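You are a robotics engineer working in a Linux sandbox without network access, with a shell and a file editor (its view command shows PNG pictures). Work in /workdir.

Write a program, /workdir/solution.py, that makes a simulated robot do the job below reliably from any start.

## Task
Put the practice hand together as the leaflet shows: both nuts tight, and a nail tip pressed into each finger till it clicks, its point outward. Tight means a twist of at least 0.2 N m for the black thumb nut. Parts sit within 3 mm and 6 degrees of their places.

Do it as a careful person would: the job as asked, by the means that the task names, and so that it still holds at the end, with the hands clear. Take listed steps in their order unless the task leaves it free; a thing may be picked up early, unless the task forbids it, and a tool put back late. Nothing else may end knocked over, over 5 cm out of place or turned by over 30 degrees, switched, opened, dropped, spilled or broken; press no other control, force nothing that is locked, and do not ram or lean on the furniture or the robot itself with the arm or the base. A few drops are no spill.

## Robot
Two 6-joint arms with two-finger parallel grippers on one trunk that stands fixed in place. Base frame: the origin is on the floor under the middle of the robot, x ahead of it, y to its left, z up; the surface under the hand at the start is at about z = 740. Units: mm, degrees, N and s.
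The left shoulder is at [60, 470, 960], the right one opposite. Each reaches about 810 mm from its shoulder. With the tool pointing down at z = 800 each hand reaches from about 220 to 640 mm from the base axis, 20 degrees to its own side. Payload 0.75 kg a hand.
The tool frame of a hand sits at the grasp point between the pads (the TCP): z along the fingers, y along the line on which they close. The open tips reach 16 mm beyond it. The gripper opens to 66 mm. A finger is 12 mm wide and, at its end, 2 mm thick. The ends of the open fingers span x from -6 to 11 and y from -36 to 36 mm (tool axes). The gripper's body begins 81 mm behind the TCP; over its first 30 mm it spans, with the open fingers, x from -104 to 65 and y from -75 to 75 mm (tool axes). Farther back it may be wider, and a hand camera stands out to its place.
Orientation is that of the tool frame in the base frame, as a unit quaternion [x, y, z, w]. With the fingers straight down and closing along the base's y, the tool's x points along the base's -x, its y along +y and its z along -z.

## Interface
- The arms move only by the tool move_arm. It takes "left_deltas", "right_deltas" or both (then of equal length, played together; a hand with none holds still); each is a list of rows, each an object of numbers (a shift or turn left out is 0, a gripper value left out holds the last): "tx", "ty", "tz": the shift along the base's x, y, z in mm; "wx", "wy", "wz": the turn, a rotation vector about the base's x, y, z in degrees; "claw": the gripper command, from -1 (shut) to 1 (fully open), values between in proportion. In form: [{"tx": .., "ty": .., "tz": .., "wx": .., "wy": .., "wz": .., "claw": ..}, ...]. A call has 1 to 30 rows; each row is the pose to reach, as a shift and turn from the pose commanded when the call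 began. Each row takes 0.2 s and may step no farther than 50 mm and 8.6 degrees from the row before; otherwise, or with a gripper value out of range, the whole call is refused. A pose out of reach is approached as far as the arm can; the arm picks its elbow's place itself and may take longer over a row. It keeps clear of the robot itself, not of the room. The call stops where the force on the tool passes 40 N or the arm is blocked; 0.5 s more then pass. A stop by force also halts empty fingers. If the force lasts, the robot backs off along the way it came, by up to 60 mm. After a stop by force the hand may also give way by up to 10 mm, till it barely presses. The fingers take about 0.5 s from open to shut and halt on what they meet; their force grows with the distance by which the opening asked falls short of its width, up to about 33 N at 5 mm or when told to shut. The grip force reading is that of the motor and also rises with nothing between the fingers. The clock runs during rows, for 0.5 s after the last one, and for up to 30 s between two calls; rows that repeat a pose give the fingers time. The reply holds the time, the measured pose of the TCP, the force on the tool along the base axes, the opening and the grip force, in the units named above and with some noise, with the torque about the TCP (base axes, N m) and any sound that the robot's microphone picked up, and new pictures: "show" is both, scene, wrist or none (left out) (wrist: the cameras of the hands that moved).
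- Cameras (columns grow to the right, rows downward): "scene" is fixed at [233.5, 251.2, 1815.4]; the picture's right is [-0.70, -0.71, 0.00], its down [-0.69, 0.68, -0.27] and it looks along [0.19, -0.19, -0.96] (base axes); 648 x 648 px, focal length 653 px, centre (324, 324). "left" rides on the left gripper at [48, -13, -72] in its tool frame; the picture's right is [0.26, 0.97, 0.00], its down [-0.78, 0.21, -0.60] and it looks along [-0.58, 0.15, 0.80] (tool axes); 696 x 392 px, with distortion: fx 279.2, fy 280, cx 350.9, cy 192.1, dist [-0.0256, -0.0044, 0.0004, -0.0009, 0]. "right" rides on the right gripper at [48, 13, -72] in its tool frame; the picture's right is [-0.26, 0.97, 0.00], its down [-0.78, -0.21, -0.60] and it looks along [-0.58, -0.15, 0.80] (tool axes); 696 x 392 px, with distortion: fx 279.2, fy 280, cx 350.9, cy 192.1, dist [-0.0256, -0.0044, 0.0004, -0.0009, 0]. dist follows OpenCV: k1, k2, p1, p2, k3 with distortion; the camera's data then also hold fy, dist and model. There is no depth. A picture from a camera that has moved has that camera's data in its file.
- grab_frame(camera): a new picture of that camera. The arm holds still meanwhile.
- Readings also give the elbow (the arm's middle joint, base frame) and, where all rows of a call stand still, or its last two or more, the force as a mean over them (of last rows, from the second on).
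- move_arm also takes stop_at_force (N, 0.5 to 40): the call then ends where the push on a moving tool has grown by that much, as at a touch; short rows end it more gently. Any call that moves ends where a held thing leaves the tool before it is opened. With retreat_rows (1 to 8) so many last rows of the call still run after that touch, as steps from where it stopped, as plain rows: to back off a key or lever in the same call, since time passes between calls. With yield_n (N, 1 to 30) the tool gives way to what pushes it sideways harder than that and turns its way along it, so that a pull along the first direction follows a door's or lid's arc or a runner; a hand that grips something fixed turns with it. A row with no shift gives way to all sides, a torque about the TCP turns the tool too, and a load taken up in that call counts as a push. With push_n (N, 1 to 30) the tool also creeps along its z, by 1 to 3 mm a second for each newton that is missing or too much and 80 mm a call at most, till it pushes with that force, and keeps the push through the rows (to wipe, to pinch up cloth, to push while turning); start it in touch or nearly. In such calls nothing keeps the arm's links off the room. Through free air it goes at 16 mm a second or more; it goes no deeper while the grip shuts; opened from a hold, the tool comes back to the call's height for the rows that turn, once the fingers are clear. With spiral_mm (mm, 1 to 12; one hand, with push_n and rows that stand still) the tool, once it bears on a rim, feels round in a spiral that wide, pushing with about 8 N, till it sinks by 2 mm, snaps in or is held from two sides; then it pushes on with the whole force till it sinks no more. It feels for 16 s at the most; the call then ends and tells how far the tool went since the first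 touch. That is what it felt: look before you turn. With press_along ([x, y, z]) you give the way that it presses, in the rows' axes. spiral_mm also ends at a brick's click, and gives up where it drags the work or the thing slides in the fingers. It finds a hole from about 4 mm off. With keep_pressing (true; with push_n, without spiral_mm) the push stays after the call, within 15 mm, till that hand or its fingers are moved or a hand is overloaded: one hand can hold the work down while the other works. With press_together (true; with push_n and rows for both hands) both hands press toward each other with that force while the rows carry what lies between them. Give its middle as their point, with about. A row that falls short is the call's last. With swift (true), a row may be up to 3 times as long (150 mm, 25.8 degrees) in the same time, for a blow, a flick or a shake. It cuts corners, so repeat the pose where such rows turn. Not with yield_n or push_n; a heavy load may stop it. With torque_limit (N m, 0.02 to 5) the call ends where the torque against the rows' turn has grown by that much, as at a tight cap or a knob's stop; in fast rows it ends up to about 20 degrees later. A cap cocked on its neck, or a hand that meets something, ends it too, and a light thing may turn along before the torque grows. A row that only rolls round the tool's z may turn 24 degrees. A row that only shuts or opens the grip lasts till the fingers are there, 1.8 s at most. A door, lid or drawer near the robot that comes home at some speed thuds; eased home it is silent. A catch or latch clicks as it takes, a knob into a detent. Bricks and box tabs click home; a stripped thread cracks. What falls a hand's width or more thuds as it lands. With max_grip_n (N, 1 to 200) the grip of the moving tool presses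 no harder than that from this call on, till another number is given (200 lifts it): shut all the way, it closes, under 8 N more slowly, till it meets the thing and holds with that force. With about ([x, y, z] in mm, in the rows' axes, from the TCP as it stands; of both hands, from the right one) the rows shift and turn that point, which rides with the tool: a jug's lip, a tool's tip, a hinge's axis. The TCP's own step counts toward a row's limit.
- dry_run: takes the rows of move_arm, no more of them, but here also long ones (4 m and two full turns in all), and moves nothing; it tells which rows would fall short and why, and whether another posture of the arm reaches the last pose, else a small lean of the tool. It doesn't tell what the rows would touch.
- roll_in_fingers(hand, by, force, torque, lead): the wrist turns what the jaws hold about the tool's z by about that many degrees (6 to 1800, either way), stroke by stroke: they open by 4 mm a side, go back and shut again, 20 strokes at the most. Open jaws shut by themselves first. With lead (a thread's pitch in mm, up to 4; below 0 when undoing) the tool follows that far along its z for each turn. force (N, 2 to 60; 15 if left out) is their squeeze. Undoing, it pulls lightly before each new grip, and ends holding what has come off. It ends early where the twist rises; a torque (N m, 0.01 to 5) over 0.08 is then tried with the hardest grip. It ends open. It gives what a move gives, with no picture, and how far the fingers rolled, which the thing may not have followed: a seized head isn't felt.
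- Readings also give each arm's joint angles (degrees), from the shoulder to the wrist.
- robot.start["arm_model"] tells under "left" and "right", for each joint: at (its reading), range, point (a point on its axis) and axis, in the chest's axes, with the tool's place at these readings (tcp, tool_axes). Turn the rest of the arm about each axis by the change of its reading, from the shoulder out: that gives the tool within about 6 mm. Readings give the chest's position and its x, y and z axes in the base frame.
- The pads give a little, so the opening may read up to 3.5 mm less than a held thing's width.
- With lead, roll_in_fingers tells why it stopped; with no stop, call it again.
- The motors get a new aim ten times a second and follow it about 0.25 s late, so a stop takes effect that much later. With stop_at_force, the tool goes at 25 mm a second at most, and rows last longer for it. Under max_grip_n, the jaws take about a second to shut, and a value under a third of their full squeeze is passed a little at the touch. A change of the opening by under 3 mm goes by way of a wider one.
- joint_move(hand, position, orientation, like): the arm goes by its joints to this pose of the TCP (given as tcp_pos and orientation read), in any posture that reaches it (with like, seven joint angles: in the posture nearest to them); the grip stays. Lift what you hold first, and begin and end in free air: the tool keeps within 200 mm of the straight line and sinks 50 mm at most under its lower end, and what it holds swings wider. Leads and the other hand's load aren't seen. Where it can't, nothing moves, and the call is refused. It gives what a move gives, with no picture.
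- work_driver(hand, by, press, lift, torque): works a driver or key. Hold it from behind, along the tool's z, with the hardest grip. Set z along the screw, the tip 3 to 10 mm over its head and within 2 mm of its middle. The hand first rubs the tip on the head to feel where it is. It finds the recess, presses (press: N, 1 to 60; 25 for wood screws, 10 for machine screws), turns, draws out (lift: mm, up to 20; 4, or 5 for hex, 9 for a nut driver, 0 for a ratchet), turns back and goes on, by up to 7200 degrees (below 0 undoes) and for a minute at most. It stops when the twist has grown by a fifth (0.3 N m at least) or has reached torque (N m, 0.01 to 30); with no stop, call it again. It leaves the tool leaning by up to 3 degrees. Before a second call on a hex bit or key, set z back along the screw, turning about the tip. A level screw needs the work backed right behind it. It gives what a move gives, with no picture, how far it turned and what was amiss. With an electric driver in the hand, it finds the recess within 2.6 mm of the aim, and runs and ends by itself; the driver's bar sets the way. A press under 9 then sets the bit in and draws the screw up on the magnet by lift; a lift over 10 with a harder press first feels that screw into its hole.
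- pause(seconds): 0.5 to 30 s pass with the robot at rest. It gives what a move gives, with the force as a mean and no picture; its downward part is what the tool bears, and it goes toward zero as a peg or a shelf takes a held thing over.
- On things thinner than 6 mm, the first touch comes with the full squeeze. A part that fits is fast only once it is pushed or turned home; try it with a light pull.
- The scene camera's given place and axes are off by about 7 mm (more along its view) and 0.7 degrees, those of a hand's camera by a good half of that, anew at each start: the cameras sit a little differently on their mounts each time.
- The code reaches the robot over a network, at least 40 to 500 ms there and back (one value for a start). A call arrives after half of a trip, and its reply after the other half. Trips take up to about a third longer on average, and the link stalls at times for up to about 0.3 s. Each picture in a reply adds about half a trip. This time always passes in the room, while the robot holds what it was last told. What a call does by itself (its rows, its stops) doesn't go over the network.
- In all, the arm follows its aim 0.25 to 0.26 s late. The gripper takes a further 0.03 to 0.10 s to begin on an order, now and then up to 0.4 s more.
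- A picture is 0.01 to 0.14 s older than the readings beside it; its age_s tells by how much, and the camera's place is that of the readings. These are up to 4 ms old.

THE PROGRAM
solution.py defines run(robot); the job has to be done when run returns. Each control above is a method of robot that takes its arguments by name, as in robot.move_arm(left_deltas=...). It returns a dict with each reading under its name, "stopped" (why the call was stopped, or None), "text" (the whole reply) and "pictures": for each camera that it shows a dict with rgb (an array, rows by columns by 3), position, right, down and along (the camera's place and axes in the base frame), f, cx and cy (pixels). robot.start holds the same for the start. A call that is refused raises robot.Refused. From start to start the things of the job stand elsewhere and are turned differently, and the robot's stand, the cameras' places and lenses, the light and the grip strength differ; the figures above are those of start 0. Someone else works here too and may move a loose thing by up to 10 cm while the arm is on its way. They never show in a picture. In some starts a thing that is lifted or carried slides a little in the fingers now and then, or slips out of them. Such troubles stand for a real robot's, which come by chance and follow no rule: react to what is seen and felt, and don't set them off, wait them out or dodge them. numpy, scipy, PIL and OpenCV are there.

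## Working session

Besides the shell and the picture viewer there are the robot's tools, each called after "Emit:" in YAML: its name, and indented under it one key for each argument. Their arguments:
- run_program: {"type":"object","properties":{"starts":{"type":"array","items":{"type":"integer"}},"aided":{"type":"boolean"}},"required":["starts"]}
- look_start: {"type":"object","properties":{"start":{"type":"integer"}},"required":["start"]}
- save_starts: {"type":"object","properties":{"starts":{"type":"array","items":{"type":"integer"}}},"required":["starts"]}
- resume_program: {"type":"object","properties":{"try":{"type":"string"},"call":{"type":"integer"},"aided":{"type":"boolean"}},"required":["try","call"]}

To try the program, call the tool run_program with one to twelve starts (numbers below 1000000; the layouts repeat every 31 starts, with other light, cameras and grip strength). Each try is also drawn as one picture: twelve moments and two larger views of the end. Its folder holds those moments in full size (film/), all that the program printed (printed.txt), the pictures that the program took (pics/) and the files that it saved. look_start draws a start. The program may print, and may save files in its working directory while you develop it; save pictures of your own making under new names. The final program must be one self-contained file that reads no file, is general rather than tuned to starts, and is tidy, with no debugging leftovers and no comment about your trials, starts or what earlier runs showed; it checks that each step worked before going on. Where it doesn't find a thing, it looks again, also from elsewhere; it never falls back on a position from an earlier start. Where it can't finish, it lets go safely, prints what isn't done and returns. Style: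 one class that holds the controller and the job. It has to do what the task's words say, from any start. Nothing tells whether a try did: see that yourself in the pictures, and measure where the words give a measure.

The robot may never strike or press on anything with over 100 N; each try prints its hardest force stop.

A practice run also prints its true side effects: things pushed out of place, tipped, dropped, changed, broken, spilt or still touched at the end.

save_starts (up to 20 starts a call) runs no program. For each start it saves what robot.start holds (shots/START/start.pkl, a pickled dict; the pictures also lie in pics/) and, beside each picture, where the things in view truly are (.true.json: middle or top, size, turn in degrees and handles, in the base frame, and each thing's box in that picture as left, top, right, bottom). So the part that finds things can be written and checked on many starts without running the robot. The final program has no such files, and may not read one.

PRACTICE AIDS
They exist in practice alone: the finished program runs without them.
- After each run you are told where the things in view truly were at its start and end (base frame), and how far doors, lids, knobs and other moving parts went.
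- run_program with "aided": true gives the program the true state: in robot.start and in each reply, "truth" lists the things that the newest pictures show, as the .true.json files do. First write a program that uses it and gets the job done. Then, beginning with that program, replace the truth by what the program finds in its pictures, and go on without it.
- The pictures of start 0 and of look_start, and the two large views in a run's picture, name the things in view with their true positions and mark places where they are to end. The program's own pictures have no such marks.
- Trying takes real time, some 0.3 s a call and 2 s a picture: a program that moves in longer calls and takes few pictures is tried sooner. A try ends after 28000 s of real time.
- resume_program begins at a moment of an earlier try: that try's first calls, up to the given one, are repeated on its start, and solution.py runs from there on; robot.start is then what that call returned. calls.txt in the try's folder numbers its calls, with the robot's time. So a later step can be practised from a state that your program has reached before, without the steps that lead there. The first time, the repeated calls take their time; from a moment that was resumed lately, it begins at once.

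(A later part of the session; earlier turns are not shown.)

```bash
cd /workdir/dev; cat p6_control.py
```

```text
# ---------------------------------------------------------------- the controller and the job

WIDE_OPEN, FIRM_GRIP, GENTLE_GRIP = 66, 60, 7
RELAY_COST, RIGHTING_CANT = 3, 30
DRAG_FORCE, TIGHT_TORQUE, FINGER_PLAY = 15, 0.21, 2.5


class HandBuilder:
    """Drives the robot through the leaflet's steps."""

    def __init__(self, robot):
        self.robot = robot
        self.arms = [self.new_arm(hand) for hand in HANDS]
        self.steps = leaflet_steps()
        self.things, self.hunches, self.ghosts, self.failures = [], [], [], []
        self.mat = self.rest = self.reply = self.lost = self.move = None
        self.mishaps = self.rounds = self.pulls = 0
        self.dice, self.clicked = np.random.default_rng(0), False
        self.note(robot.start)

    # ------------------------------------------------------------ moving

    def new_arm(self, hand):
        start = self.robot.start
        picture = start['pictures'][hand]
        return Record(name=hand, shoulder=np.add(start['chest position'], start['arm_model'][hand]['point'][1]),
                      ways=np.zeros(6), trims=np.zeros((2, 6)), errors=np.zeros(len(ERROR_SIGMAS)),
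                      mount=inverse(self.read_pose(start, hand)) @ camera_pose(picture), maps=lens_maps(picture),
                      gains=white_balance(picture['rgb']), aim=None, held=None, parked=False)

    @staticmethod
    def read_pose(reply, hand):
        return pose(reply[hand + '_tcp_pos'], Rotation.from_quat(reply[hand + '_orientation']).as_matrix())

    def note(self, reply):
        self.reply = reply
        for arm in self.arms:
            arm.read = self.read_pose(reply, arm.name)
            joints = np.delete(reply[arm.name + '_joint angles'], 2)
            joints[[0, 3, 5]] *= -SIDE[arm.name]
            arm.joints = best_joints(arm.shoulder, arm.read, joints)
            arm.tool = true_tool(arm.shoulder, arm.errors, arm.joints)
            arm.width = reply[arm.name + '_gripper_width']
            arm.force = np.array(reply[arm.name + '_force'])
            if arm.held:
                arm.held.pose = arm.tool @ arm.held.local

    def call(self, control, **arguments):
        self.note(getattr(self.robot, control)(**arguments))
        text = self.reply['text']
        self.clicked = (self.clicked or 'snap' in text or 'click' in text) and 'pop' not in text
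        stopped, short = self.reply['stopped'] or '', 'out of reach' in text
        if short and any(arm.aim is not None and norm(twist_between(arm.aim, arm.read)) > 30 for arm in self.arms):
            stopped = stopped or 'an arm fell short of its pose'
        if stopped or short:
            self.forget_aims()
        for arm in self.arms:
            if arm.held and ('left the tool' in stopped or arm.width < arm.held.width / 2):
                thing, arm.held = arm.held, None
                self.lose(thing, 'slipped out of the jaws')
        if stopped and 'torque grew' not in stopped:
            raise RuntimeError(stopped)

    def forget_aims(self):
        for arm in self.arms:
            arm.aim = None

    def aim_of(self, arm):
        """The commanded pose. Where it isn't known, the present pose is commanded outright."""
        if arm.aim is None:
            arm.aim = chain(arm.shoulder, self.lead(arm, arm.joints, 0))[0]
            with suppress(self.robot.Refused):
                self.call('joint_move', hand=arm.name, position=arm.aim[:3, 3].tolist(),
                          orientation=Rotation.from_matrix(arm.aim[:3, :3]).as_quat().tolist(),
                          like=self.reply[arm.name + '_joint angles'])
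        return arm.aim

    def joint_aims(self, arm):
        return joints_for(arm.shoulder, self.aim_of(arm))

    def play(self, arm, aims, opening=None, **options):
        """Commands a series of poses."""
        queue = [self.aim_of(arm)]
        for aim in aims:
            last, step = queue[-1], twist_between(queue[-1], aim)
            count = int(max(norm(step[:3]) / 49, norm(step[3:]) / 8.5)) + 1
            queue += [twisted(last, step * (index + 1) / count) for index in range(count)]
        for first in range(1, len(queue), 30):
            start, batch = self.aim_of(arm), queue[first:first + 30]
            rows = [dict(zip(('tx', 'ty', 'tz', 'wx', 'wy', 'wz'), twist_between(start, aim).round(5).tolist()))
                    for aim in batch]
            if opening is not None:
                rows[0]['claw'] = float(np.clip(2 * opening / WIDE_OPEN - 1, -1, 1))
            arm.aim = batch[-1]
            self.call('move_arm', **{arm.name + '_deltas': rows}, **options)

    def send(self, arm, joint_aims, **options):
        self.play(arm, [chain(arm.shoulder, np.clip(joints, *JOINT_RANGE.T))[0] for joints in joint_aims], **options)

    def hold(self, arm, **options):
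        self.play(arm, [self.aim_of(arm)], **options)

    def roll(self, arm, angle, stride, **options):
        """Turns the tool about its own axis."""
        aim = self.aim_of(arm)
        rows = [dict(zip(('wx', 'wy', 'wz'), (aim[:3, 2] * part).tolist()))
                for part in np.linspace(0, angle, int(abs(angle) / stride) + 2)[1:]]
        arm.aim = aim @ flat(0, 0, 0, angle)
        self.call('move_arm', **{arm.name + '_deltas': rows}, **options)

    @staticmethod
    def lead(arm, joints, ways):
        """The aims that bring the joints to these angles, against weight and friction, as they move in `ways`."""
        return joints + joint_lag(joints, ways) + arm.trims[0] + arm.trims[1] * ways

    def press(self, arm, force, rows=3):
        """Bears on what the tool touches with this force; none takes the load off it."""
        torques = push_torques(arm.joints, force)
        arm.ways = np.clip(torques / 0.5, -1, 1).round()
        easy = self.lead(arm, arm.joints, arm.ways)
        self.send(arm, [easy + torques * JOINT_GIVE * (row + 1) / rows for row in range(rows)])

    def follow(self, arm, tools, push=0.0, weight=0.0, **options):
        """Takes the tool through true poses, with a push along its way and a weight on what is under it."""
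        aims, last = [], arm.joints
        for before, tool in zip([arm.tool, *tools], tools):
            joints = read_joints(arm.shoulder, arm.errors, tool)
            moves = abs(joints - last) > 0.05
            arm.ways[moves] = np.sign(joints - last)[moves]
            last = np.where(moves, joints, last)
            force = push * unit(carry(tool, TIP) - carry(before, TIP)) - weight * UP
            aims.append(self.lead(arm, joints, arm.ways) + push_torques(joints, force) * JOINT_GIVE)
        self.send(arm, aims, **options)

    def learn_lag(self, arm):
        """After a move through free air, notes how far each joint has stayed behind its aim."""
        miss = np.clip(self.joint_aims(arm) - self.lead(arm, arm.joints, arm.ways), -0.5, 0.5)
        arm.trims += 0.08 * np.array([miss, miss * arm.ways])

    def glide(self, arm, goal, stride=8, **options):
        self.follow(arm, steps_along(sweep(arm, arm.tool, goal), stride), **options)

    @staticmethod
    def short_of(arm, goal, height):
        """A pose above the goal and nearer the shoulder, from which no joint has to turn back."""
        return shifted(goal, height * (UP - 0.4 * unit(wrist_centre(arm.shoulder, goal) * [1, 1, 0])))

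    def inch(self, arm, shift):
        """A small shift without any turn, in which the shoulder only sinks and the elbow only opens."""
        _, axes, places = chain(arm.shoulder, arm.joints)
        slopes = np.cross(axes[:3], places[3] - places[:3]).T * RAD
        waist, _, elbow = np.linalg.solve(slopes, shift)
        elbow = min(elbow, 0)
        shoulder = max((shift[2] - slopes[2, 2] * elbow) / slopes[2, 1], 0)
        if abs(waist) > 0.025:
            slack = self.lead(arm, arm.joints, np.sign(waist))[0] - self.joint_aims(arm)[0]
            waist += slack * (slack * waist > 0)
        self.play(arm, [shifted(self.aim_of(arm), slopes @ [waist, shoulder, elbow] * share) for share in (0.6, 1)])

    def approach(self, arm, goal, point=TIP, tolerance=0.9):
        """Comes down on a pose so that a point of the tool meets its place. Returns the shift still lacking."""
        self.glide(arm, self.short_of(arm, goal, 7), 4)
        self.learn_lag(arm)
        outward = unit(wrist_centre(arm.shoulder, goal) * [1, 1, 0])
        trace = []  #D
        for _ in range(5):
            miss = carry(goal, point) - carry(arm.tool, point)
            trace.append((miss @ rz(bearing(outward))).round(1))  #D
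            if miss[2] > -0.9 and norm((miss - outward * min(miss @ outward, 0))[:2]) < tolerance:
                break
            self.inch(arm, 0.7 * miss - 0.08 * outward * (miss @ outward))
        self.say('   approach', *trace, twist_between(arm.tool, goal)[3:].round(1))  #D
        return carry(goal, point) - carry(arm.tool, point)

    def clearance(self, tool, opening, load=None, ignored=()):
        """How far the gripper and its load would be from the things, the table, the wall and the leaflet."""
        moving = gripper_bodies(tool, opening) + ([(load.form, tool @ load.local)] if load else [])
        points = np.vstack([carry(frame, form.points) for form, frame in moving])
        x, y, z = carry(inverse(self.mat), points).T
        leaflet = np.maximum(195 + 0.45 * np.maximum(z, 50) - x, abs(y - 65) - 300)
        heights = points[:, 2] - ground_under([(self.mat, MAT_SIZE + 6)], points)
        least = min(25, heights.min() + 1, leaflet.min(), y.min() + TABLE_SIDE)
        for body in self.bodies(load, *ignored):
            for part in moving:
                least = min(least, gap(part, body, max(least, 0)))
        return least

    def travel(self, arm, goal, opening=None):
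        """Goes to a pose by the lowest way that is clear, once the other arm is out of the way."""
        for other in self.arms:
            if other is not arm and not other.parked:
                self.park(other)
        arm.parked = False
        self.swing(arm, goal, opening)

    def swing(self, arm, goal, opening=None):
        far = norm((goal - arm.tool)[:2, 3]) > 60
        for rise in (0, 12, 25, 40, 60, 85, 120):
            level = max(arm.tool[2, 3], goal[2, 3], far * (MAT_TOP + 62)) + rise
            first, last = (shifted(tool, UP * (level - tool[2, 3])) for tool in (arm.tool, goal))
            across = self.off_the_wall(sweep(arm, first, last))
            if self.mat is None or all(self.clearance(tool, max(arm.width, opening or 0), arm.held) > 8 + 6 * far
                                       for tool in [first] + steps_along(across, 18, 12)):
                break
        way = steps_along(sweep(arm, arm.tool, first), 20) + steps_along(across, 36, 8)
        self.follow(arm, way + steps_along(sweep(arm, last, goal), 20) + [goal], opening=opening)
        self.learn_lag(arm)

    def off_the_wall(self, way):
        """Bends a way so that the tool keeps clear of the wall beside the table."""
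        def at(share):
            tool = way(share)
            across = carry(inverse(self.mat) @ tool, GRIPPER_HULL)[:, 1].min()
            return shifted(tool, self.mat[:3, 1] * max(15 - TABLE_SIDE - across, 0))

        return way if self.mat is None else at

    def park(self, arm):
        self.swing(arm, pose([300, 440 * SIDE[arm.name], 960], DOWN))
        arm.parked = True

    # ------------------------------------------------------------ seeing

    def bodies(self, *ignored):
        things = [(thing.form, thing.pose) for thing in self.things if not any(thing is other for other in ignored)]
        return things + [(HOLDER, self.mat @ place) for place in HOLDER_PLACES]

    def look(self, arm):
        self.hold(arm, show='wrist')
        view = make_view(self.reply['pictures'][arm.name], arm.maps, arm.gains)
        view.joints, view.opening = arm.joints, arm.width
        place_view(view, arm)
        return view

    def viewpoint(self, arm, point, distance, heading, lean):
        """A tool pose from which the clear part of the picture shows a point, with about this lean of the sight."""
        sight = unit(arm.mount[:3, :3] @ [0, -0.38, 1])
        sideways = unit(np.cross(point - arm.shoulder, UP))
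        for slant in range(0, 60, 8):
            for change in (0, -45, 45, -90, 90, 180):
                axes = turn(sideways * slant) @ tool_axes(heading + change, lean - 12)
                tool = pose(point - axes @ (sight * distance + arm.mount[:3, 3]), axes)
                if strain(arm, tool) < 1 and self.clearance(tool, WIDE_OPEN) > 24:
                    return tool
        return None

    def look_at(self, arm, point, distance, heading, opening=WIDE_OPEN, lean=0):
        tool = self.viewpoint(arm, point, distance, heading, lean)
        if tool is not None:
            self.travel(arm, tool, None if arm.held else opening)
        return self.look(arm)

    def survey(self, arm):
        """Pictures of the arm's half of the table."""
        side = SIDE[arm.name]
        return [self.look_at(arm, carry(self.mat, [x, side * y, 0]), distance, side * heading, opening)
                for x, y, distance, heading, opening in SURVEY]

    def get_bearings(self):
        """Finds the mat, calibrates both arms on it and finds all the things."""
        self.stand_clear()
        for picture in (self.robot.grab_frame(camera='scene'), self.robot.start):
            scene = picture['pictures']['scene']
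            if self.mat is None:
                self.mat = find_mat(make_view(scene, lens_maps(scene), white_balance(scene['rgb'])))
        if self.mat is None:
            raise RuntimeError('the work mat is not to be seen')
        views = []
        for arm in self.arms:
            own = self.survey(arm)
            gains = white_balance(np.vstack([view.rgb[:130] for view in own]))
            arm.gains *= gains
            for view in own:
                view.rgb *= gains
            for span in (30, 12, 5):
                calibrate(arm, own, None, span)
            for span in (70, 40, 20, 10, 6, 4):
                calibrate(arm, own, self.mat, span, with_grid=span < 7)
            arm.errors[BASE][:3] -= miscount(own, self.mat)
            for span in (4, 2.5):
                agreement = calibrate(arm, own, self.mat, span, with_grid=True)
            self.say('calibrated', arm.name, round(agreement, 2), arm.errors)  #D
            if agreement < 0.8:
                raise RuntimeError(f'the {arm.name} camera could not be lined up with the mat')
            views += own
        self.identify(views)
        return True

    def slabs(self):
        """The flat tops on which a part may come to lie, from the lowest up."""
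        slabs = [(self.mat, MAT_SIZE)]
        if not self.lacking('rest'):
            slabs.append((self.rest.pose @ pose(UP * PLATE_TOP), PLATE_SIZE))
            slabs += [(thing.pose @ pose(thing.form.middle + thing.form.half * UP), 2 * thing.form.half[:2])
                      for thing in self.riders()]
        return sorted(slabs, key=lambda slab: slab[0][2, 3])

    def riders(self):
        return [thing for thing in self.things if thing.step]

    def lacking(self, kind):
        wanted = max(1, sum(step.kind == kind for step in self.steps))
        return wanted - sum(thing.kind == kind for thing in self.things)

    def identify(self, views):
        """Adds the things that aren't known yet and show in the pictures, the large and the plain cases first."""
        found = []
        if self.lost and self.lacking(self.lost.kind):
            spread = loose(1, 1, 1, 2, 2, 2) if self.lost.kind == 'nail' else loose(4, 4, 3, 3, 3, 4)
            found = [self.match(views, self.lost.kind, [(self.lost.pose, spread)])]
            self.admit(found, 1 if self.lost.kind == 'nail' else 0.75)
        if self.lacking('rest'):
            maps = colour_maps(views, self.slabs(), min(16 + 3 * len(self.riders()), 35))
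            self.admit(self.matches(views, maps, 'rest', rx(0)), 0.6)
        maps = colour_maps(views, self.slabs(), 14)
        for thing in self.riders():
            for tint, points in thing.form.pieces:
                maps[tint] = np.minimum(maps[tint], vacancy(self.mat, [carry(thing.pose, points)]))
        for kinds in (('palm', 'dome', 'bolster'), FINGERS, ('riser', 'nut', 'nail')):
            found += [one for kind in filter(self.lacking, kinds) for one in self.matches(views, maps, kind, rx(0))]
            self.admit([one for one in found if one.kind in kinds], 0.8 if kinds is FINGERS else 0.68)
        for kind in filter(self.lacking, FORMS):
            for side in SIDES[kind][1:]:
                found += self.matches(views, maps, kind, side)
        self.admit(found, 0.72)
        found += [self.rummage(views, match) for match in self.doubtful(found)[:4]]
        self.admit(found, 0.64)
        self.hunches = [match.pose[:3, 3] for match in self.doubtful(found)]

    def is_free(self, kind, frame):
        """Whether a thing could be here without sharing its room with a known one."""
        form = FORMS[kind]
        raised = carry(frame, form.points)[:, 2].min() > MAT_TOP + PLATE_TOP - 3
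        others = self.bodies(*(self.riders() if kind == 'rest' else [self.rest] * int(raised)))
        return all(gap((form, frame), (other, place), 0) > (-6.5 if raised or other is HOLDER else -4) and
                   (other is not form or norm(carry(frame, form.middle) - carry(place, form.middle)) > 10)
                   for other, place in others)

    def guise(self, kind):
        """What a kind of thing looks like by now: the rest has the seated parts on it."""
        if kind != 'rest' or not self.riders():
            return FORMS[kind]
        return shape(*[(tint, carry(inverse(self.rest.pose) @ thing.pose, points))
                       for thing in [self.rest] + self.riders() for tint, points in thing.form.pieces])

    def match(self, views, kind, ways):
        """The best fit of a kind of thing from any of several (pose, spread) beginnings."""
        form, others = self.guise(kind), self.bodies(*self.riders() * (kind == 'rest')) + [(MAT, self.mat)]
        chosen, spans = best_views(views, form, ways[0][0], 3), (16, 7, 3.5, 2.5)[kind != 'rest':]
        # A toppled part is only believed from close up.
        doubt = 0.6 if len(views) > 3 else 1 if kind == 'nail' else 0.92

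        def judged(*arguments):
            match = Record(kind=kind, form=FORMS[kind], step=None, **vars(fit(chosen, form, *arguments)))
            match.score *= min(1, match.count / 60) * (doubt if is_toppled(match) else 1)
            return match

        best = max((judged(*way, others, spans) for way in ways), key=lambda one: one.score)
        if 0.45 < best.score < 0.85 and 20 < form.radius < 100:
            leaning = judged(best.pose, loose(3, 3, 3, 15, 8, 3), others, (5, 4, 3, 2.5))
            best = leaning if leaning.score > best.score + 0.1 else best
        best.agree = colour_agreement(chosen, form, best.pose, others)  #D
        best.score *= min(1, colour_agreement(chosen, form, best.pose, others) / 0.55)
        best.score -= 0.03 * sum(norm(best.pose[:3, 3] - ghost) < 10 for ghost in self.ghosts)
        return best

    def matches(self, views, maps, kind, side):
        """Fits of a kind of thing at the places where the colour maps suggest it."""
        taken = [carry(frame, points) for other, frame in self.bodies(*self.riders()) for _, points in other.pieces
                 if kind != 'nail' and np.ptp(points[:, 0]) < PLATE_SIZE[0] - 1]
        vacant, found = vacancy(self.mat, taken + [carry(self.mat, LEAFLET_FOOT)]), []
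        count = self.lacking(kind) + 5 + 4 * (kind in ROUND)
        for place in likely_places(maps, vacant, self.mat, self.guise(kind), side, count):
            ways = [(shifted(frame, UP * rise), spread) for attitude, rise in lookalikes(kind, side)
                    for frame, spread in lying_poses(FORMS[kind], self.slabs(), place @ attitude)]
            ways += [(self.mat @ holder, loose(1, 1, 0.5, 0.3, 0.3, 2)) for holder in HOLDER_PLACES
                     if kind == 'nail' and norm((self.mat @ holder - place)[:2, 3]) < 10]
            ways = [way for way in ways if self.is_free(kind, way[0])]
            if ways:
                found.append(self.match(views, kind, ways))
        return found

    def rummage(self, views, match):
        """Improves a doubtful fit by beginning anew from odd poses round it."""
        for scale in np.linspace(1.6, 0.6, 20):
            middle = pose(match.form.middle)
            guess = twisted(match.pose @ middle, self.dice.normal(size=6) * scale * [3, 3, 5, 10, 10, 8])
            trial = self.match(views, match.kind, [(guess @ inverse(middle), loose(6, 6, 6, 12, 12, 12))])
            # A small outline is easily matched by chance.
            trial.score -= 0.18 * (trial.form.radius < 20)
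            points = carry(trial.pose, trial.form.points)
            sunk = (points[:, 2] < ground_under([(self.mat, MAT_SIZE - 20)], points) - 2).any()
            if trial.score > match.score and not sunk and self.is_free(trial.kind, trial.pose):
                match = trial
        return match

    def doubtful(self, matches):
        """The fits that may still be things that are lacking, the best first."""
        return [match for match in sorted(matches, key=lambda match: -match.score)
                if match.score > 0 and self.lacking(match.kind) and self.is_free(match.kind, match.pose)]

    def admit(self, matches, least):
        for match in self.doubtful(matches):
            if match.score > least and self.doubtful([match]):
                self.things.append(match)
                if match.kind == 'rest':
                    if self.rest:
                        self.shift_rest(match.pose @ inverse(self.rest.pose))
                    self.rest = match
                self.say('found', match.kind, round(match.score, 2), self.where(match.pose), round(match.agree, 2))  #D

    def shift_rest(self, motion):
        """Moves the rest along with the seated parts."""
        for thing in [self.rest] + self.riders():
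            thing.pose = motion @ thing.pose

    def forget(self, thing):
        """Has a thing looked for anew."""
        self.things = [other for other in self.things if other is not thing]
        if thing.step:
            thing.step.part = thing.step = None
        self.lost = thing
        self.hunches = [np.r_[thing.pose[:2, 3], ground_under(self.slabs(), thing.pose[None, :3, 3])]]

    def lose(self, thing, how):
        self.forget(thing)
        raise RuntimeError(f'the {thing.kind} {how}')

    def track(self, view, thing, drift=(0.5, 0.5, 0.3, 0.1, 0.1, 0.3), guesses=()):
        """Updates a thing's pose from a picture. Returns how well it matches, or None if it is out of view."""
        others = self.bodies(thing) + [(MAT, self.mat)]
        result = fit([view], thing.form, thing.pose, thing.spread + loose(*drift), others, (6, 3, 2))
        if result.count < 25:
            return None
        if result.score < 0.75:
            ways = [(thing.pose, thing.spread + loose(5, 5, *drift[2:5], 8))]
            ways += [(guess, loose(3, 3, 3, 4, 4, 4)) for guess in guesses]
            enough = max(25, 0.8 * result.score * result.count)
            result = max([result] + [fit([view], thing.form, *way, others, (20, 10, 5, 2.5)) for way in ways],
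                         key=lambda one: one.score * (one.count >= enough) + 0.1 * (one is result))
        # Much of a nut's rim is lost in its own shadow.
        result.score += 0.1 * (thing.kind == 'nut')
        self.say('   track', thing.kind, round(result.score, 2), result.count, twist_between(thing.pose, result.pose), np.sqrt(np.diag(result.spread)))  #D
        if result.score > 0.5:
            if thing.kind in ROUND:
                result.pose = result.pose @ flat(0, 0, 0, yaw_of(inverse(result.pose) @ thing.pose))
            if thing is self.rest or thing.kind == 'palm' and thing.step:
                self.shift_rest(result.pose @ inverse(thing.pose))
            thing.pose, thing.spread = result.pose, result.spread
        return result.score

    def track_held(self, view, arm):
        """Updates how the held part sits in the jaws, in which it may also have swung."""
        thing, tips = arm.held, arm.tool @ pose(TIP)
        restate = lever(thing.pose[:3, 3] - tips[:3, 3]) @ both(arm.tool)
        thing.spread = restate @ loose(0.7, 0.3, 0.5, 1.5, 2, 1.5) @ restate.T
        swings = [tips @ pose(axes=ry(angle)) @ inverse(tips) @ thing.pose for angle in range(-75, 76, 10)]
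        score = self.track(view, thing, (0.1,) * 6, swings)
        thing.local = inverse(arm.tool) @ thing.pose
        return score
```

```bash
cd /workdir/dev; cat e19.py e21.py t57.py dbg.py; cat p3_models.py | sed -n 1,128p
```

```text
def tn(self,p):
    T=self.reply.get('truth') or []
    T=T['things'] if isinstance(T,dict) else T
    ns=[t for t in T if 'nail' in t['name']]
    if not ns: return None
    t=min(ns,key=lambda t:norm(np.array(t['centre'])-p))
    return [t['centre'],t['yaw']-90,t['tilt'],t['foot_top_z']]
def rp(P): return np.array([np.degrees(np.arctan2(P[2,1],P[2,2])),np.degrees(np.arcsin(-P[2,0]))]).round()

def note(self,tag):
    self.search('nail')
    new=[t for t in self.things if t.kind=='nail' and not any(t is o for o in self.others)]
    if not new: self.say('NOTE',tag,'notfound'); return None
    t=new[0]; T=tn(self,t.pose[:3,3])
    self.say('NOTE',tag,round(t.score,2),carry(t.pose,t.form.middle).round(),round(yaw_of(t.pose)),rp(t.pose),'T',T[2] if T and norm(T[0]-t.pose[:3,3])<35 else '?')
    return t
def go(self):
    self.persist(self.get_bearings)
    step=Record(name='nail',kind='nail',base=Record(part=self.rest),seat=inverse(self.rest.pose)@self.mat@HOLDER_PLACES[0]@pose(UP*40),entry=6)
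    self.others=sorted([t for t in self.things if t.kind=='nail'],key=lambda t:t.pose[1,3]); thing=self.others.pop(); fails=0
    while self.reply['time_s']<640:
      try:
        if thing is None or fails>3:
            if thing is not None: self.others.insert(0,thing)
            else: self.things.append(Record(**vars(self.others[0]))); self.others.insert(0,self.things[-1])
            thing=self.others.pop(); fails=0
        move=self.plan(thing,step)
        if move.cost>=OUT_OF_REACH: self.say('NOTE unreachable'); fails=9; continue
        arm=move.arm
        if move.turn is None:
            self.carry_out(move); fails+=1; thing=note(self,' after'); continue
        self.move=move
        if not self.grasp(move): continue
        self.lift(move); fails=0
        s=self.track_held(self.look(arm),arm)
        self.say('NOTE  held',arm.width,round(s or 0,2),twist_between(pose(),move.grip@thing.local).round(1))
        spots,costs=self.free_spots(thing)
        S=spots[np.argmin(costs+self.dice.random(len(costs))*1.2+strain(arm,spots@pose(UP*40,DOWN)))]
        self.travel(arm,pose(S[:3,3]+UP*self.dice.uniform(35,70),arm.tool[:3,:3]@turn(self.dice.normal(size=3)*[14,14,40])))
        arm.held=None; self.hold(arm,opening=66); self.forget(thing); self.move=None
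        thing=note(self,'drop0')
      except RuntimeError as e:
        self.say('NOTE fail',e); fails+=1; arm.held=None; self.hold(arm,opening=66); self.recover()
        if any(thing is t for t in self.things): self.forget(thing)
        thing=note(self,' after')
def run(robot): guarded(robot,go)
class Dropper(Debug):
    """practice only: opens the jaws in mid-carry to exercise the recovery"""
    def lift(self,move):
        super().lift(move)
        d=self.__dict__
        if 'rng' not in d: self.rng=np.random.default_rng(int(abs(self.mat[0,3])*1000)); self.dropped=set()
        if self.done not in self.dropped and move.turn is not None:
            self.dropped.add(self.done)
            self.armed=self.rng.random()<{'nail':0.15,'riser':0.4,'nut':0.5,'palm':0.8,'dome':0.8,'bolster':0.8}.get(move.thing.kind,0.35)
    def call(self,control,**kw):
        arm=next((a for a in self.arms if a.held),None); rows=arm and kw.get(arm.name+'_deltas')
        if rows and getattr(self,'armed',False) and 4<len(rows)<30:
            self.armed=False; k=int(self.rng.integers(int(0.35*len(rows)),len(rows)-1))
            rows[k]['claw']=min((arm.width+9)/33-1,1); kw[arm.name+'_deltas']=rows[:k+3]
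            thing,arm.held=arm.held,None
            try: super().call(control,**kw)
            except RuntimeError: pass
            thing.pose=arm.tool@thing.local; self.forget_aims()
            T=[t for t in self.reply.get('truth') or [] if 'rest' not in t['name'] and thing.kind.split()[-1][:4] in t['name'].replace('thumb nut','nut')]
            t=min(T,key=lambda t:norm(t['centre'][:2]-thing.pose[:2,3]),default={})
            self.say('NOTE DROP',thing.kind,(inverse(self.rest.pose)@thing.pose)[:3,3].round(),t.get('centre'),t.get('tilt'))
            self.lose(thing,'dropped')
        super().call(control,**kw)
def run(robot):
    global Debug
    Debug=Dropper
    guarded(robot,lambda b:b.assemble())
from t19 import *
run,st,a,b=map(int,sys.argv[1:5]); r=Run(run,st)
for i in range(a-1,b):
    l=r.log[i-r.first]; p=np.array(l['reply']['right_tcp_pos']); T=[t for t in l['reply'].get('truth') or [] if 'nail' in t['name']]; t=min(T,key=lambda t:norm(t['centre']-p),default={})
    print(i+1,p,l['reply']['right_force'],l['reply']['right_gripper_width'],t.get('centre'),t.get('tilt'),t.get('yaw'))


import pickle, time, io, zlib, base64
np.set_printoptions(precision=2,suppress=True,linewidth=250)
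RESUME=None
class Proxy:
    def __init__(s,robot,b): s.robot=robot; s.b=b; s.start=robot.start; s.Refused=robot.Refused
    def __getattr__(s,name):
        def f(**kw):
            b=s.b; b.snap()
            r=getattr(s.robot,name)(**kw)
            b.log.append(dict(control=name,kw={k:(v[-1:]+[len(v)] if 'deltas' in k else v) for k,v in kw.items()},reply={k:v for k,v in r.items() if k!='pictures'},pics=list(r.get('pictures',{})),before=b.state() if r.get('pictures') else None,aims=[getattr(a,'aim',None) for a in b.arms]))
            extra=[l for l in r['text'].split('\n') if not l.startswith(('left_','right_','chest','time_s','left joints','right joints','stopped','truth','picture','stops so')) and l.strip()]
            if extra and name!='grab_frame': b.say('  TEXT',*[e.replace('approached as far as the arm can','') for e in extra])
            return r
        return f
class Pk(pickle.Pickler):
    def persistent_id(s,o):
        if isinstance(o,Record):
            for k,v in FORMS.items():
                if o is v: return k
class Upk(pickle.Unpickler):
    def persistent_load(s,k): return FORMS[k]
class Debug(HandBuilder):
    def __init__(self,robot):
        self.log=[]; self.lines=[]; self.t0=time.time(); self.first=0
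        if RESUME:
            self.first,self.st,blob,aims=pickle.loads(zlib.decompress(base64.b85decode(RESUME)))
            self.__dict__.update(Upk(io.BytesIO(blob)).load()); self.robot=Proxy(robot,self)
            for a in self.arms:
                p=self.st['pictures'][a.name]; a.maps=lens_maps(dict(p,rgb=np.zeros(p['rgb'],np.uint8)))
            for a,m in zip(self.arms,aims): a.aim=m
            self.note(robot.start)
        else:
            self.st={k:v for k,v in robot.start.items() if k!='pictures'}; self.st['pictures']={h:dict(p,rgb=p['rgb'].shape) for h,p in robot.start['pictures'].items()}
            super().__init__(Proxy(robot,self))
    def say(self,*a):
        self.lines.append(f"[{self.first+len(self.log)} {self.reply['time_s']:.0f}] "+' '.join(' '.join(str(x).split()).replace('[ ','[').replace(' ]',']') for x in a))
    def where(self,T): return np.r_[T[:3,3],yaw_of(T),tilt_of(T)].round(1)
    def snap(self):
        if not self.log: return
        if self.log[-1]['pics']: self.log[-1]['after']=self.state()
        maps=[a.maps for a in self.arms]
        for a in self.arms: a.maps=None
        f=io.BytesIO(); Pk(f).dump({k:v for k,v in self.__dict__.items() if k not in('robot','log','lines','t0','first','st','reply','views')})
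        for a,m in zip(self.arms,maps): a.maps=m
        self.log[-1]['blob']=f.getvalue()
    def state(self):
        return dict(mat=self.mat,errors=[a.errors.copy() for a in self.arms],gains=[a.gains.copy() for a in self.arms],mounts=[a.mount for a in self.arms],
            things=[(t.kind,t.pose.copy(),t.spread.copy(),t.step and t.step.name,[a.name for a in self.arms if a.held is t]) for t in self.things])
    def dump(self):
        self.snap()
        if self.log: self.log[-1]['after']=self.state()
        pickle.dump(dict(start=self.st,log=self.log,first=self.first),open('log.pkl','wb')); open('trace.txt','w').write('\n'.join(self.lines)+'\n')
        print('wall',round(time.time()-self.t0),'cpu',round(time.process_time()))
def guarded(robot,f):
    b=Debug(robot)
    try: f(b)
    except Exception:
        import traceback; print(traceback.format_exc()[-600:]); b.lines.append(traceback.format_exc())
    b.dump()


# ---------------------------------------------------------------- the things and their places
# A part's own frame has its origin in the middle of its underside and x toward the fingertips.

TABLE_TOP, MAT_TOP = 740.0, 746.0
MAT_SIZE, GRID_SIZE, GRID_CELLS = np.array([298.0, 778.5]), np.array([277.2, 757.6]), (14, 38)
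TABLE_FRONT, TABLE_BACK, TABLE_SIDE = -200, 215, 640
LEAFLET_FOOT = [(x, y, 0) for x in (205, 400) for y in (-235, 365)]
PLATE_SIZE, PLATE_TOP = np.array([241.7, 179.6]), 12
STUDS, PINS, POST = [(-93, 10), (-27, 10)], [(82, -40), (82, 60)], (-2, -70)
PEGS = [(7, -36, -50), (59, -33, -15), (59, -11, -4.5), (59, 11, 5), (59, 33, 16.5)]
# Length, width and length of the white tang.
FINGERS = {'thumb': (82.5, 22, 36), 'long finger': (105.5, 19.2, 24), 'medium finger': (93.5, 18.3, 24),
           'short finger': (80.5, 16.2, 24)}


def circle(radius, x=0.0, y=0.0, sides=24):
    angles = np.arange(sides) * 2 * np.pi / sides
    return np.c_[x + radius * np.cos(angles), y + radius * np.sin(angles)]


def oblong(length, width, x=0.0, y=0.0, yaw=0.0):
    corners = np.array([[1, 1], [-1, 1], [-1, -1], [1, -1]]) * [length / 2, width / 2]
    return corners @ rz(yaw)[:2, :2].T + [x, y]


def prism(plan, *heights):
    return np.vstack([np.c_[plan, np.full(len(plan), z)] for z in heights])


def block(length, width, height, bevel):
    return np.vstack([prism(oblong(length, width), bevel, height - bevel),
                      prism(oblong(length - 2 * bevel, width - 2 * bevel), 0, height)])


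def hole(plan, height):
    return HOLE, np.vstack([prism(plan, height + 0.02), np.r_[plan.mean(axis=0), height - 0.3]])


def section(x, width, low, high):
    """A finger's cross-section: a box with well rounded corners."""
    ring = circle(1, sides=16) @ rz(11.25)[:2, :2]
    ring = np.sign(ring) * (abs(ring) / ring.max()) ** 0.62
    return np.c_[np.full(16, x), ring * [width / 2, (high - low) / 2] + [0, (high + low) / 2]]


def finger_shape(length, width, tang):
    root, tip, bed = -length / 2, length / 2, 0.93 * width
    return shape((SKIN, np.vstack([section(root + tang, width, 0, 17.8), section(tip - 25, bed, 0, 14),
                                   section(tip - 22.5, bed, 0, 11.2)])),
                 (SKIN, np.vstack([section(tip - 24, bed, 0, 11.2), section(tip - 9, 0.98 * bed, 0, 11.2),
                                   section(tip - 3, 0.78 * bed, 0.4, 11.1), section(tip, 0.38 * bed, 0.8, 11.1)])),
                 (WHITE, prism(oblong(tang + 1, 13.2, root + (tang + 1) / 2), 0, 8.1)),
                 hole(oblong(12.4, 4.3, root + 10), 8.1), hole(oblong(8.2, 3.0, tip - 12.5), 11.2))


def shell_pieces(top, *levels):
    """The outline and holes that both shells share, from (height, inset) levels."""
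    wrist, hand = [], []
    for z, inset in levels:
        wrist += [prism(circle(10 - inset, x, y, 12), z) for x in (-59.1, -25) for y in (-18.3, 18.3)]
        hand += [prism(circle(10 - inset, 58.8, y, 12), z) for y in (-36.3, 36.3)]
        hand += [[(x, y - inset * np.sign(y), z) for x, y in
                  ((-31.4, 28.3), (5, 43.7), (17, 46.3), (-30.7, -28.3), (-4.6, -43.3), (5.4, -46.3))]]
    return [(SKIN, np.vstack(wrist)), (SKIN, np.vstack(hand))] + [hole(circle(3.35, x, 0, 12), top) for x in (-47, 19)]


def nail_shape():
    """The origin is where the peg leaves the shell."""
    half = np.array([[-9.2, 1.2], [-7, 5.6], [-4, 6.9], [3, 7], [9, 6.7], [14, 5.3], [18, 2.7], [19.5, 0.7]])
    plan = np.vstack([half, half * [1, -1]])
    return shape((RED, np.vstack([prism(plan, 0, 2.7), prism(plan * [0.7, 0.3] + [1, 0], 4)])),
                 (RED, prism(oblong(8, 3), -6, 0.5)))


def disc_shape(tint, *tiers):
    """A bored stack of discs, each given as radius, bottom and top."""
    bore = circle(3.3, sides=12)
    return shape(*[(tint, prism(circle(radius), *heights)) for radius, *heights in tiers],
                 hole(bore, tiers[0][2]), (HOLE, -hole(bore, 0)[1]))


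MAT = shape((BLUE, prism(oblong(*MAT_SIZE), -6, 0)))
HOLDER = shape((WHITE, prism(oblong(19.3, 10.4, 1.4), -12, -0.1)))
HOLDER_PLACES = [flat(-44.7, -150 - 50 * index, 12, 180) for index in range(5)]
FORMS = {
    'rest': shape((WHITE, block(*PLATE_SIZE, PLATE_TOP, 1.7)), (PURPLE, prism(circle(13.9, *POST), 12, 39)),
                  *[(STEEL, prism(circle(2.95, *place, 12), 12, 75)) for place in STUDS],
                  *[(STEEL, prism(circle(2.95, *place, 12), 12, 23.2)) for place in PINS]),
    'palm': shape(*shell_pieces(18.1, (0, 2.3), (2, 0), (10, 0)), (SKIN, prism(oblong(104.2, 43.2, -13, 2.6), 5, 18.1)),
                  *[(WHITE, prism(oblong(12, 4, *peg), 10, 16.8)) for peg in PEGS]),
    'dome': shape(*shell_pieces(14, (0, 0.2), (7.5, 0.2), (11, 1.7), (14, 6.7))),
    'bolster': shape((PURPLE, block(135.5, 47.9, 16, 1.4) + 12 * UP), (SLATE, block(135.5, 47.9, 14, 1.4)),
                     *[(HOLE, -hole(circle(3.3, x, 0, 12), 0)[1]) for x in (-50, 50)]),
    **{name: finger_shape(*size) for name, size in FINGERS.items()},
    'riser': disc_shape(WHITE, (14.05, 0, 18)),
    'nut': disc_shape(BLACK, (12.75, 4.1, 13), (7.5, 0, 4.5)),
    'nail': nail_shape(),
}
ROUND = ('riser', 'nut')
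NOSE_DOWN = ry(20)
# The sides on which each kind can lie, the right one first.
SIDES = {kind: [rx(0)] for kind in FORMS}
SIDES.update({kind: [rx(0), rx(90), rx(-90), rx(180)] for kind in FINGERS})
SIDES.update({kind: [*map(rx, (0, 35, -35, 65, -65, 180)), ry(28), ry(-28)] for kind in ('palm', 'dome')})
SIDES.update(bolster=[*map(rx, (0, 45, 90, 135, 180)), ry(25), ry(155)], riser=[*map(ry, (0, 90, -90))],
             nut=[*map(ry, (0, 55, 90))])
SYMMETRY = {'riser': 15, 'nut': 15, 'bolster': 180}

# The gripper in its tool frame. A jaw's y counts from the inside of its tip.
TIP = np.array([2.8, 0.0, 16.0])
BLADE = np.array([[x, y, 16] for x in (-1.9, 7.6) for y in (0.15, 2.3)] +
                 [[x, y, -38] for x in (-21.1, 19.6) for y in (5.4, 23.5)])
JAW_BASE = np.vstack([BLADE[4:], [[x, y, z] for x, z in ((25.7, -44.4), (29, -49), (29.4, -55), (23, -70), (-36, -80))
                                  for y in (7.5, 25)]])
JAWS = [(shape((JAW, BLADE * [1, side, 1])), side) for side in (1, -1)]
JAW_BASES = [(shape((JAW, JAW_BASE * [1, side, 1])), side) for side in (1, -1)]
GRIPPER = shape((JAW, prism(oblong(169, 150, -19.5), -125, -81)), (JAW, prism(oblong(52, 72, 57), -105, -60)))
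GRIPPER_HULL = np.vstack([GRIPPER.points, prism(oblong(40, 80), 20)])


def jaw_bodies(tool, opening, pieces):
    return [(form, tool @ pose([0, side * opening / 2, 0])) for form, side in pieces]


def gripper_bodies(tool, opening):
    return jaw_bodies(tool, opening, JAWS + JAW_BASES) + [(GRIPPER, tool)]
```

```bash
cd /workdir/dev; ls ../runs | grep 035; grep -n "vault" ../runs/035_start239/trace.txt | head -5 | cut -c1-200; cat tr.sh; grep -n "vault" ../runs/031_*/trace.txt | head -12 | cut -c1-200
```

```text
035_start223
035_start234
035_start238
035_start239
035_start241
035_start242
035_start243
035_start244
035_start245
035_start247
035_start248
035_start249
426:[1040 2032] NOTE vault 99 [11.6 -0.7 3.4] 10.4 [-8.2 0.7 7.9] [173, 2, 126]
433:[1065 2089] NOTE vault 102 [8.3 -0.4 1.7] 13.7 [-6.4 1. 7.6] [129, 1, 173]
440:[1090 2146] NOTE vault 102 [4.3 1. 1.9] 13.7 [-0.8 -5.1 9.9] [173, 1, 112]
447:[1115 2197] NOTE vault 105 [5.6 -1.9 1.4] 13.7 [1.1 -6.1 7.4] [173, 1, 132]
454:[1140 2250] NOTE vault 102 [9.2 -0. 2.6] 13.3 [-6.8 1.2 7.7] [132, 1, 173]
#!/bin/bash
# tr.sh RUN START FROM TO [grep -v pattern]
awk -v a=$3 -v b=$4 '{n=substr($1,2)+0; if(n>=a&&n<=b)print}' /workdir/runs/$(printf %03d $1)_start$2/trace.txt | sed -E 's/^(.* track [^]]*\]) \[.*/\1/; s/^\[([0-9]+) [0-9]+\]/\1/' | grep -Ev "${5:-XXXX}" | cut -c1-${W:-150}
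../runs/031_start1000/trace.txt:95:[259 515] NOTE vault 99 [0. -2.8 0.2] 0.0 [0.7 2.7 -1.3] [170, 173, 0]
../runs/031_start1000/trace.txt:103:[285 567] NOTE vault 93 [-3.2 -0.6 -1.9] 13.3 [-1.7 -4.4 3.6] [170, 29, 0]
../runs/031_start992/trace.txt:54:[150 332] NOTE vault 96 [-0.1 0.9 -2.2] 13.5 [2.2 1. 4.4] [156, 0, 0]
../runs/031_start992/trace.txt:62:[174 385] NOTE vault 93 [-3.6 -0.1 -2.1] 13.3 [-6.4 -1.7 4.5] [20, 0, 0]
../runs/031_start992/trace.txt:105:[304 652] NOTE vault 99 [-4.6 0. -2.1] 13.0 [-5.1 -2. 4.8] [25, 0, 0]
../runs/031_start997/trace.txt:101:[311 619] NOTE vault 96 [-3.9 -1.1 -0.8] 13.3 [-3.2 -4.8 4.5] [173, 25, 0]
```

```bash
cd /workdir/dev; cat p0_geom.py | sed -n 1,109p | grep -v '^$' | head -90; cat t19.py
```

```text
"""Assembles the practice hand with two arms, guided by the hand cameras.
Units are mm, degrees, N and s. A pose is a 4 x 4 matrix. A twist is a shift
followed by a rotation vector, both in base axes and about the pose's origin.
"""
from contextlib import suppress
from functools import lru_cache
from types import SimpleNamespace as Record
import cv2
import numpy as np
from scipy.optimize import linprog
from scipy.spatial import ConvexHull
from scipy.spatial.transform import Rotation
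cv2.setNumThreads(1)
# ---------------------------------------------------------------- poses
RAD = np.pi / 180
UP = np.array([0.0, 0.0, 1.0])
DOWN = np.diag([-1.0, 1.0, -1.0])
norm = np.linalg.norm
def turn(vector):
    return cv2.Rodrigues(np.asarray(vector, float) * RAD)[0]
def turn_vector(matrix):
    return Rotation.from_matrix(matrix).as_rotvec() / RAD
def rx(angle):
    return turn([angle, 0, 0])
def ry(angle):
    return turn([0, angle, 0])
def rz(angle):
    return turn([0, 0, angle])
def wrap(angle):
    return (angle + 180) % 360 - 180
def unit(vector):
    return vector / np.maximum(norm(vector, axis=-1, keepdims=True), 1e-9)
def pose(place=(0, 0, 0), axes=None):
    result = np.eye(4)
    result[:3, 3] = place
    if axes is not None:
        result[:3, :3] = axes
    return result
def flat(x, y, z, yaw=0.0):
    return pose((x, y, z), rz(yaw))
def inverse(frame):
    return pose(-frame[:3, 3] @ frame[:3, :3], frame[:3, :3].T)
def carry(frame, points):
    return np.asarray(points, float) @ frame[:3, :3].T + frame[:3, 3]
def shifted(frame, shift):
    return pose(frame[:3, 3] + shift, frame[:3, :3])
def twisted(frame, twist):
    return pose(frame[:3, 3] + twist[:3], turn(twist[3:]) @ frame[:3, :3])
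def twist_between(start, end):
    return np.r_[end[:3, 3] - start[:3, 3], turn_vector(end[:3, :3] @ start[:3, :3].T)]
def bearing(vector):
    return np.arctan2(vector[1], vector[0]) / RAD
def yaw_of(frame):
    return bearing(frame[:, 0])
def tilt_of(frame):
    return np.arccos(np.clip(frame[2, 2], -1, 1)) / RAD
def lever(offset):
    """Matrix that restates a twist about a point `offset` away from its origin."""
    result = np.eye(6)
    result[:3, 3:] = np.cross(np.eye(3), offset).T * RAD
    return result
def both(axes):
    """Matrix that restates a twist given in `axes` in base axes."""
    return np.kron(np.eye(2), axes[:3, :3])
# offline re-identify: t19.py RUN START STATE_CALL view calls...
from R import *
import io,time
exec(open('/workdir/dev/dbg.py').read().split('class Pk(')[1].join(['class Pk(','']).split('class Debug')[0])
def load(r,n):
    b=object.__new__(Quiet); b.__dict__.update(Upk(io.BytesIO(r.log[n-r.first-1]['blob'])).load()); b.__dict__.setdefault('lost',None); b.__dict__.setdefault('failures',[]); b.__dict__.setdefault('ghosts',[]); return b
if __name__=='__main__':
    a=list(map(int,sys.argv[1:])); r=Run(a[0],a[1]); b=load(r,a[2]); vs=[r.view(i) for i in r.idx if a[2]<=i+r.first<a[3]]
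    print(len(vs),[k for k in FORMS if b.lacking(k)]); t=time.time(); b.identify(vs); print(round(time.time()-t,1),np.round(b.hunches[:3]))
    mont([draw2(v,b.bodies()) for v in vs[:4]],'/workdir/v/a.png',2,1)
```

```bash
cd /workdir/dev; bash tr.sh 35 239 1046 1070; python3 t57.py 35 239 1052 1068 | cut -c1-170; echo; bash tr.sh 31 992 155 178; python3 t57.py 31 992 163 177 | cut -c1-170
```

```text
1050 found nail 0.86 [489.7 -165.5 752. -56. 175.4]
1050 MOVE nail of the ring finger 2.1 right [0.8 0. 2.7] [-177. -0. 24.] [476.5 -282.7 753. 120. 20.] relay
1052 track nail 0.91 89 [0. 0.52 -0.28 -2.45 -2.04 -0.42]
1057 approach [2.9 1.1 -6.8] [0.3 -0.3 -2.6] [-0.2 -0.4 -1.2] [0.1 -0.5 -0.1] [-0.2 0.2 -0.2]
1058 closed 13.7 5.9 [0.08 -0.78 0.41 -0.29 0.22 -0.58]
1061 track nail 0.92 63 [0.54 -0.81 -0.55 0.35 0.71 0.33]
1065 NOTE vault 102 [8.3 -0.4 1.7] 13.7 [-6.4 1. 7.6] [129, 1, 173]
1052 [ 487.5 -260.3  805.6] [0.1, 0.3, 1.7] 65.5 [481.0, -244.0, 751.0] 173 28.0
1053 [ 479.6 -253.   789. ] [1.5, 0.2, 2.1] 47.5 [481.0, -244.0, 751.0] 173 28.0
1054 [ 484.5 -251.5  775.9] [-5.6, -2.0, 2.3] 38.5 [481.0, -244.0, 751.0] 173 28.0
1055 [ 486.5 -249.5  771.7] [-2.8, -1.0, 2.7] 33.8 [481.0, -244.0, 751.0] 173 28.0
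1056 [ 486.9 -249.3  770.3] [-4.0, -1.0, 2.3] 33.8 [481.0, -244.0, 751.0] 173 28.0
1057 [ 486.7 -249.3  769.2] [-3.6, -1.2, 1.9] 33.8 [481.0, -244.0, 751.0] 173 28.0
1058 [ 486.9 -248.9  768.7] [-2.5, -1.2, 1.0] 13.7 [481.0, -244.0, 751.0] 174 29.0
1059 [ 486.9 -249.8  787.6] [0.0, 0.4, -3.8] 13.7 [481.0, -245.0, 770.0] 174 29.0
1060 [ 477.6 -261.2  790.9] [-5.3, -0.3, 2.5] 13.3 [466.0, -254.0, 774.0] 122 -147.0
1061 [ 477.7 -261.3  790.9] [-5.8, -1.3, 2.6] 13.3 [466.0, -254.0, 774.0] 122 -147.0
1062 [ 483.1 -259.6  776.7] [-5.0, -1.8, 2.7] 13.3 [471.0, -252.0, 760.0] 122 -147.0
1063 [ 493.1 -276.3  775.7] [-6.8, 1.1, 7.5] 13.7 [481.0, -268.0, 760.0] 123 -148.0
1064 [ 493.3 -275.9  772.9] [-6.7, 2.0, 7.4] 13.7 [481.0, -267.0, 759.0] 129 -150.0
1065 [ 493.5 -276.1  772.9] [-6.4, 1.0, 7.6] 13.7 [481.0, -268.0, 759.0] 129 -150.0
1066 [ 493.4 -276.1  773.2] [-2.4, 0.1, 1.8] 13.7 [481.0, -268.0, 759.0] 129 -150.0
1067 [ 493.6 -275.9  773.4] [-2.1, 0.1, 0.0] 33.5 [478.0, -259.0, 751.0] 173 -147.0
1068 [ 503.4 -294.   796.4] [-0.1, -0.2, -2.7] 33.5 [478.0, -259.0, 751.0] 173 -147.0

160 found nail 0.73 [475.3 -259.5 751.7 -88.4 178.6]
160 NOTE after 0.73 [475. -265. 753.] -88 [-180. 1.] T 173
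160 MOVE ~nail 1.9 right [0.8 0. 0.9] [177. -0. -33.] [476.5 -264.6 753. 119.9 20.] relay
162 track nail 0.96 90 [0.46 -0.23 0.08 -1.12 0.27 -2.]
166 approach [2.3 0.6 -7.7] [1.6 0.4 -1.7] [0.6 0.2 -0.1] [0.1 -0.2 0.2]
167 closed 13.3 8.1 [-0.45 -0.64 0.24 0.07 -0.24 0.28]
170 track nail 0.95 52 [0.56 -0.4 -0.76 3.59 3.05 0.71]
174 NOTE vault 93 [-3.6 -0.1 -2.1] 13.3 [-6.4 -1.7 4.5] [20, 0, 0]
163 [ 476.4 -257.7  788.8] [1.3, 0.8, 1.9] 49.7 [482.0, -255.0, 751.0] 173 180.0
164 [ 481.5 -255.   776.2] [-6.3, -4.3, 1.6] 34.6 [482.0, -255.0, 751.0] 173 180.0
165 [ 482.  -254.4  770.2] [-5.8, -3.5, 1.6] 34.6 [482.0, -255.0, 751.0] 173 180.0
166 [ 482.7 -253.7  768.6] [-6.8, -4.1, 2.3] 34.6 [482.0, -255.0, 751.0] 173 180.0
167 [ 483.5 -252.6  768.3] [-3.3, -1.7, 1.8] 13.3 [482.0, -256.0, 752.0] 173 -179.0
168 [ 484.6 -252.1  789. ] [1.7, 2.2, -3.1] 13.3 [483.0, -256.0, 773.0] 173 -179.0
169 [ 469.9 -244.4  792.9] [0.2, 1.3, 2.4] 13.3 [465.0, -237.0, 774.0] 112 -145.0
170 [ 469.8 -244.3  792.8] [0.6, -0.2, 1.8] 13.3 [465.0, -237.0, 774.0] 112 -145.0
171 [ 475.  -243.5  778.8] [-8.1, -2.2, 3.7] 13.3 [470.0, -236.0, 761.0] 112 -145.0
172 [ 490.7 -268.4  768. ] [-5.6, -1.3, 3.6] 13.5 [482.0, -256.0, 752.0] 27 -150.0
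173 [ 491.  -268.8  766.7] [-6.2, -1.7, 4.3] 13.5 [483.0, -256.0, 751.0] 22 -150.0
174 [ 491.1 -268.8  766.2] [-6.4, -1.7, 4.5] 13.3 [483.0, -256.0, 750.0] 20 -150.0
175 [ 491.  -268.9  766.2] [0.5, 0.1, -0.1] 13.3 [483.0, -256.0, 750.0] 20 -150.0
176 [ 490.9 -269.   766.3] [-3.2, 0.0, -0.5] 34.3 [483.0, -256.0, 750.0] 20 -150.0
177 [ 499.4 -286.2  788.3] [-0.8, -0.1, -3.1] 34.3 [483.0, -256.0, 750.0] 20 -150.0
```

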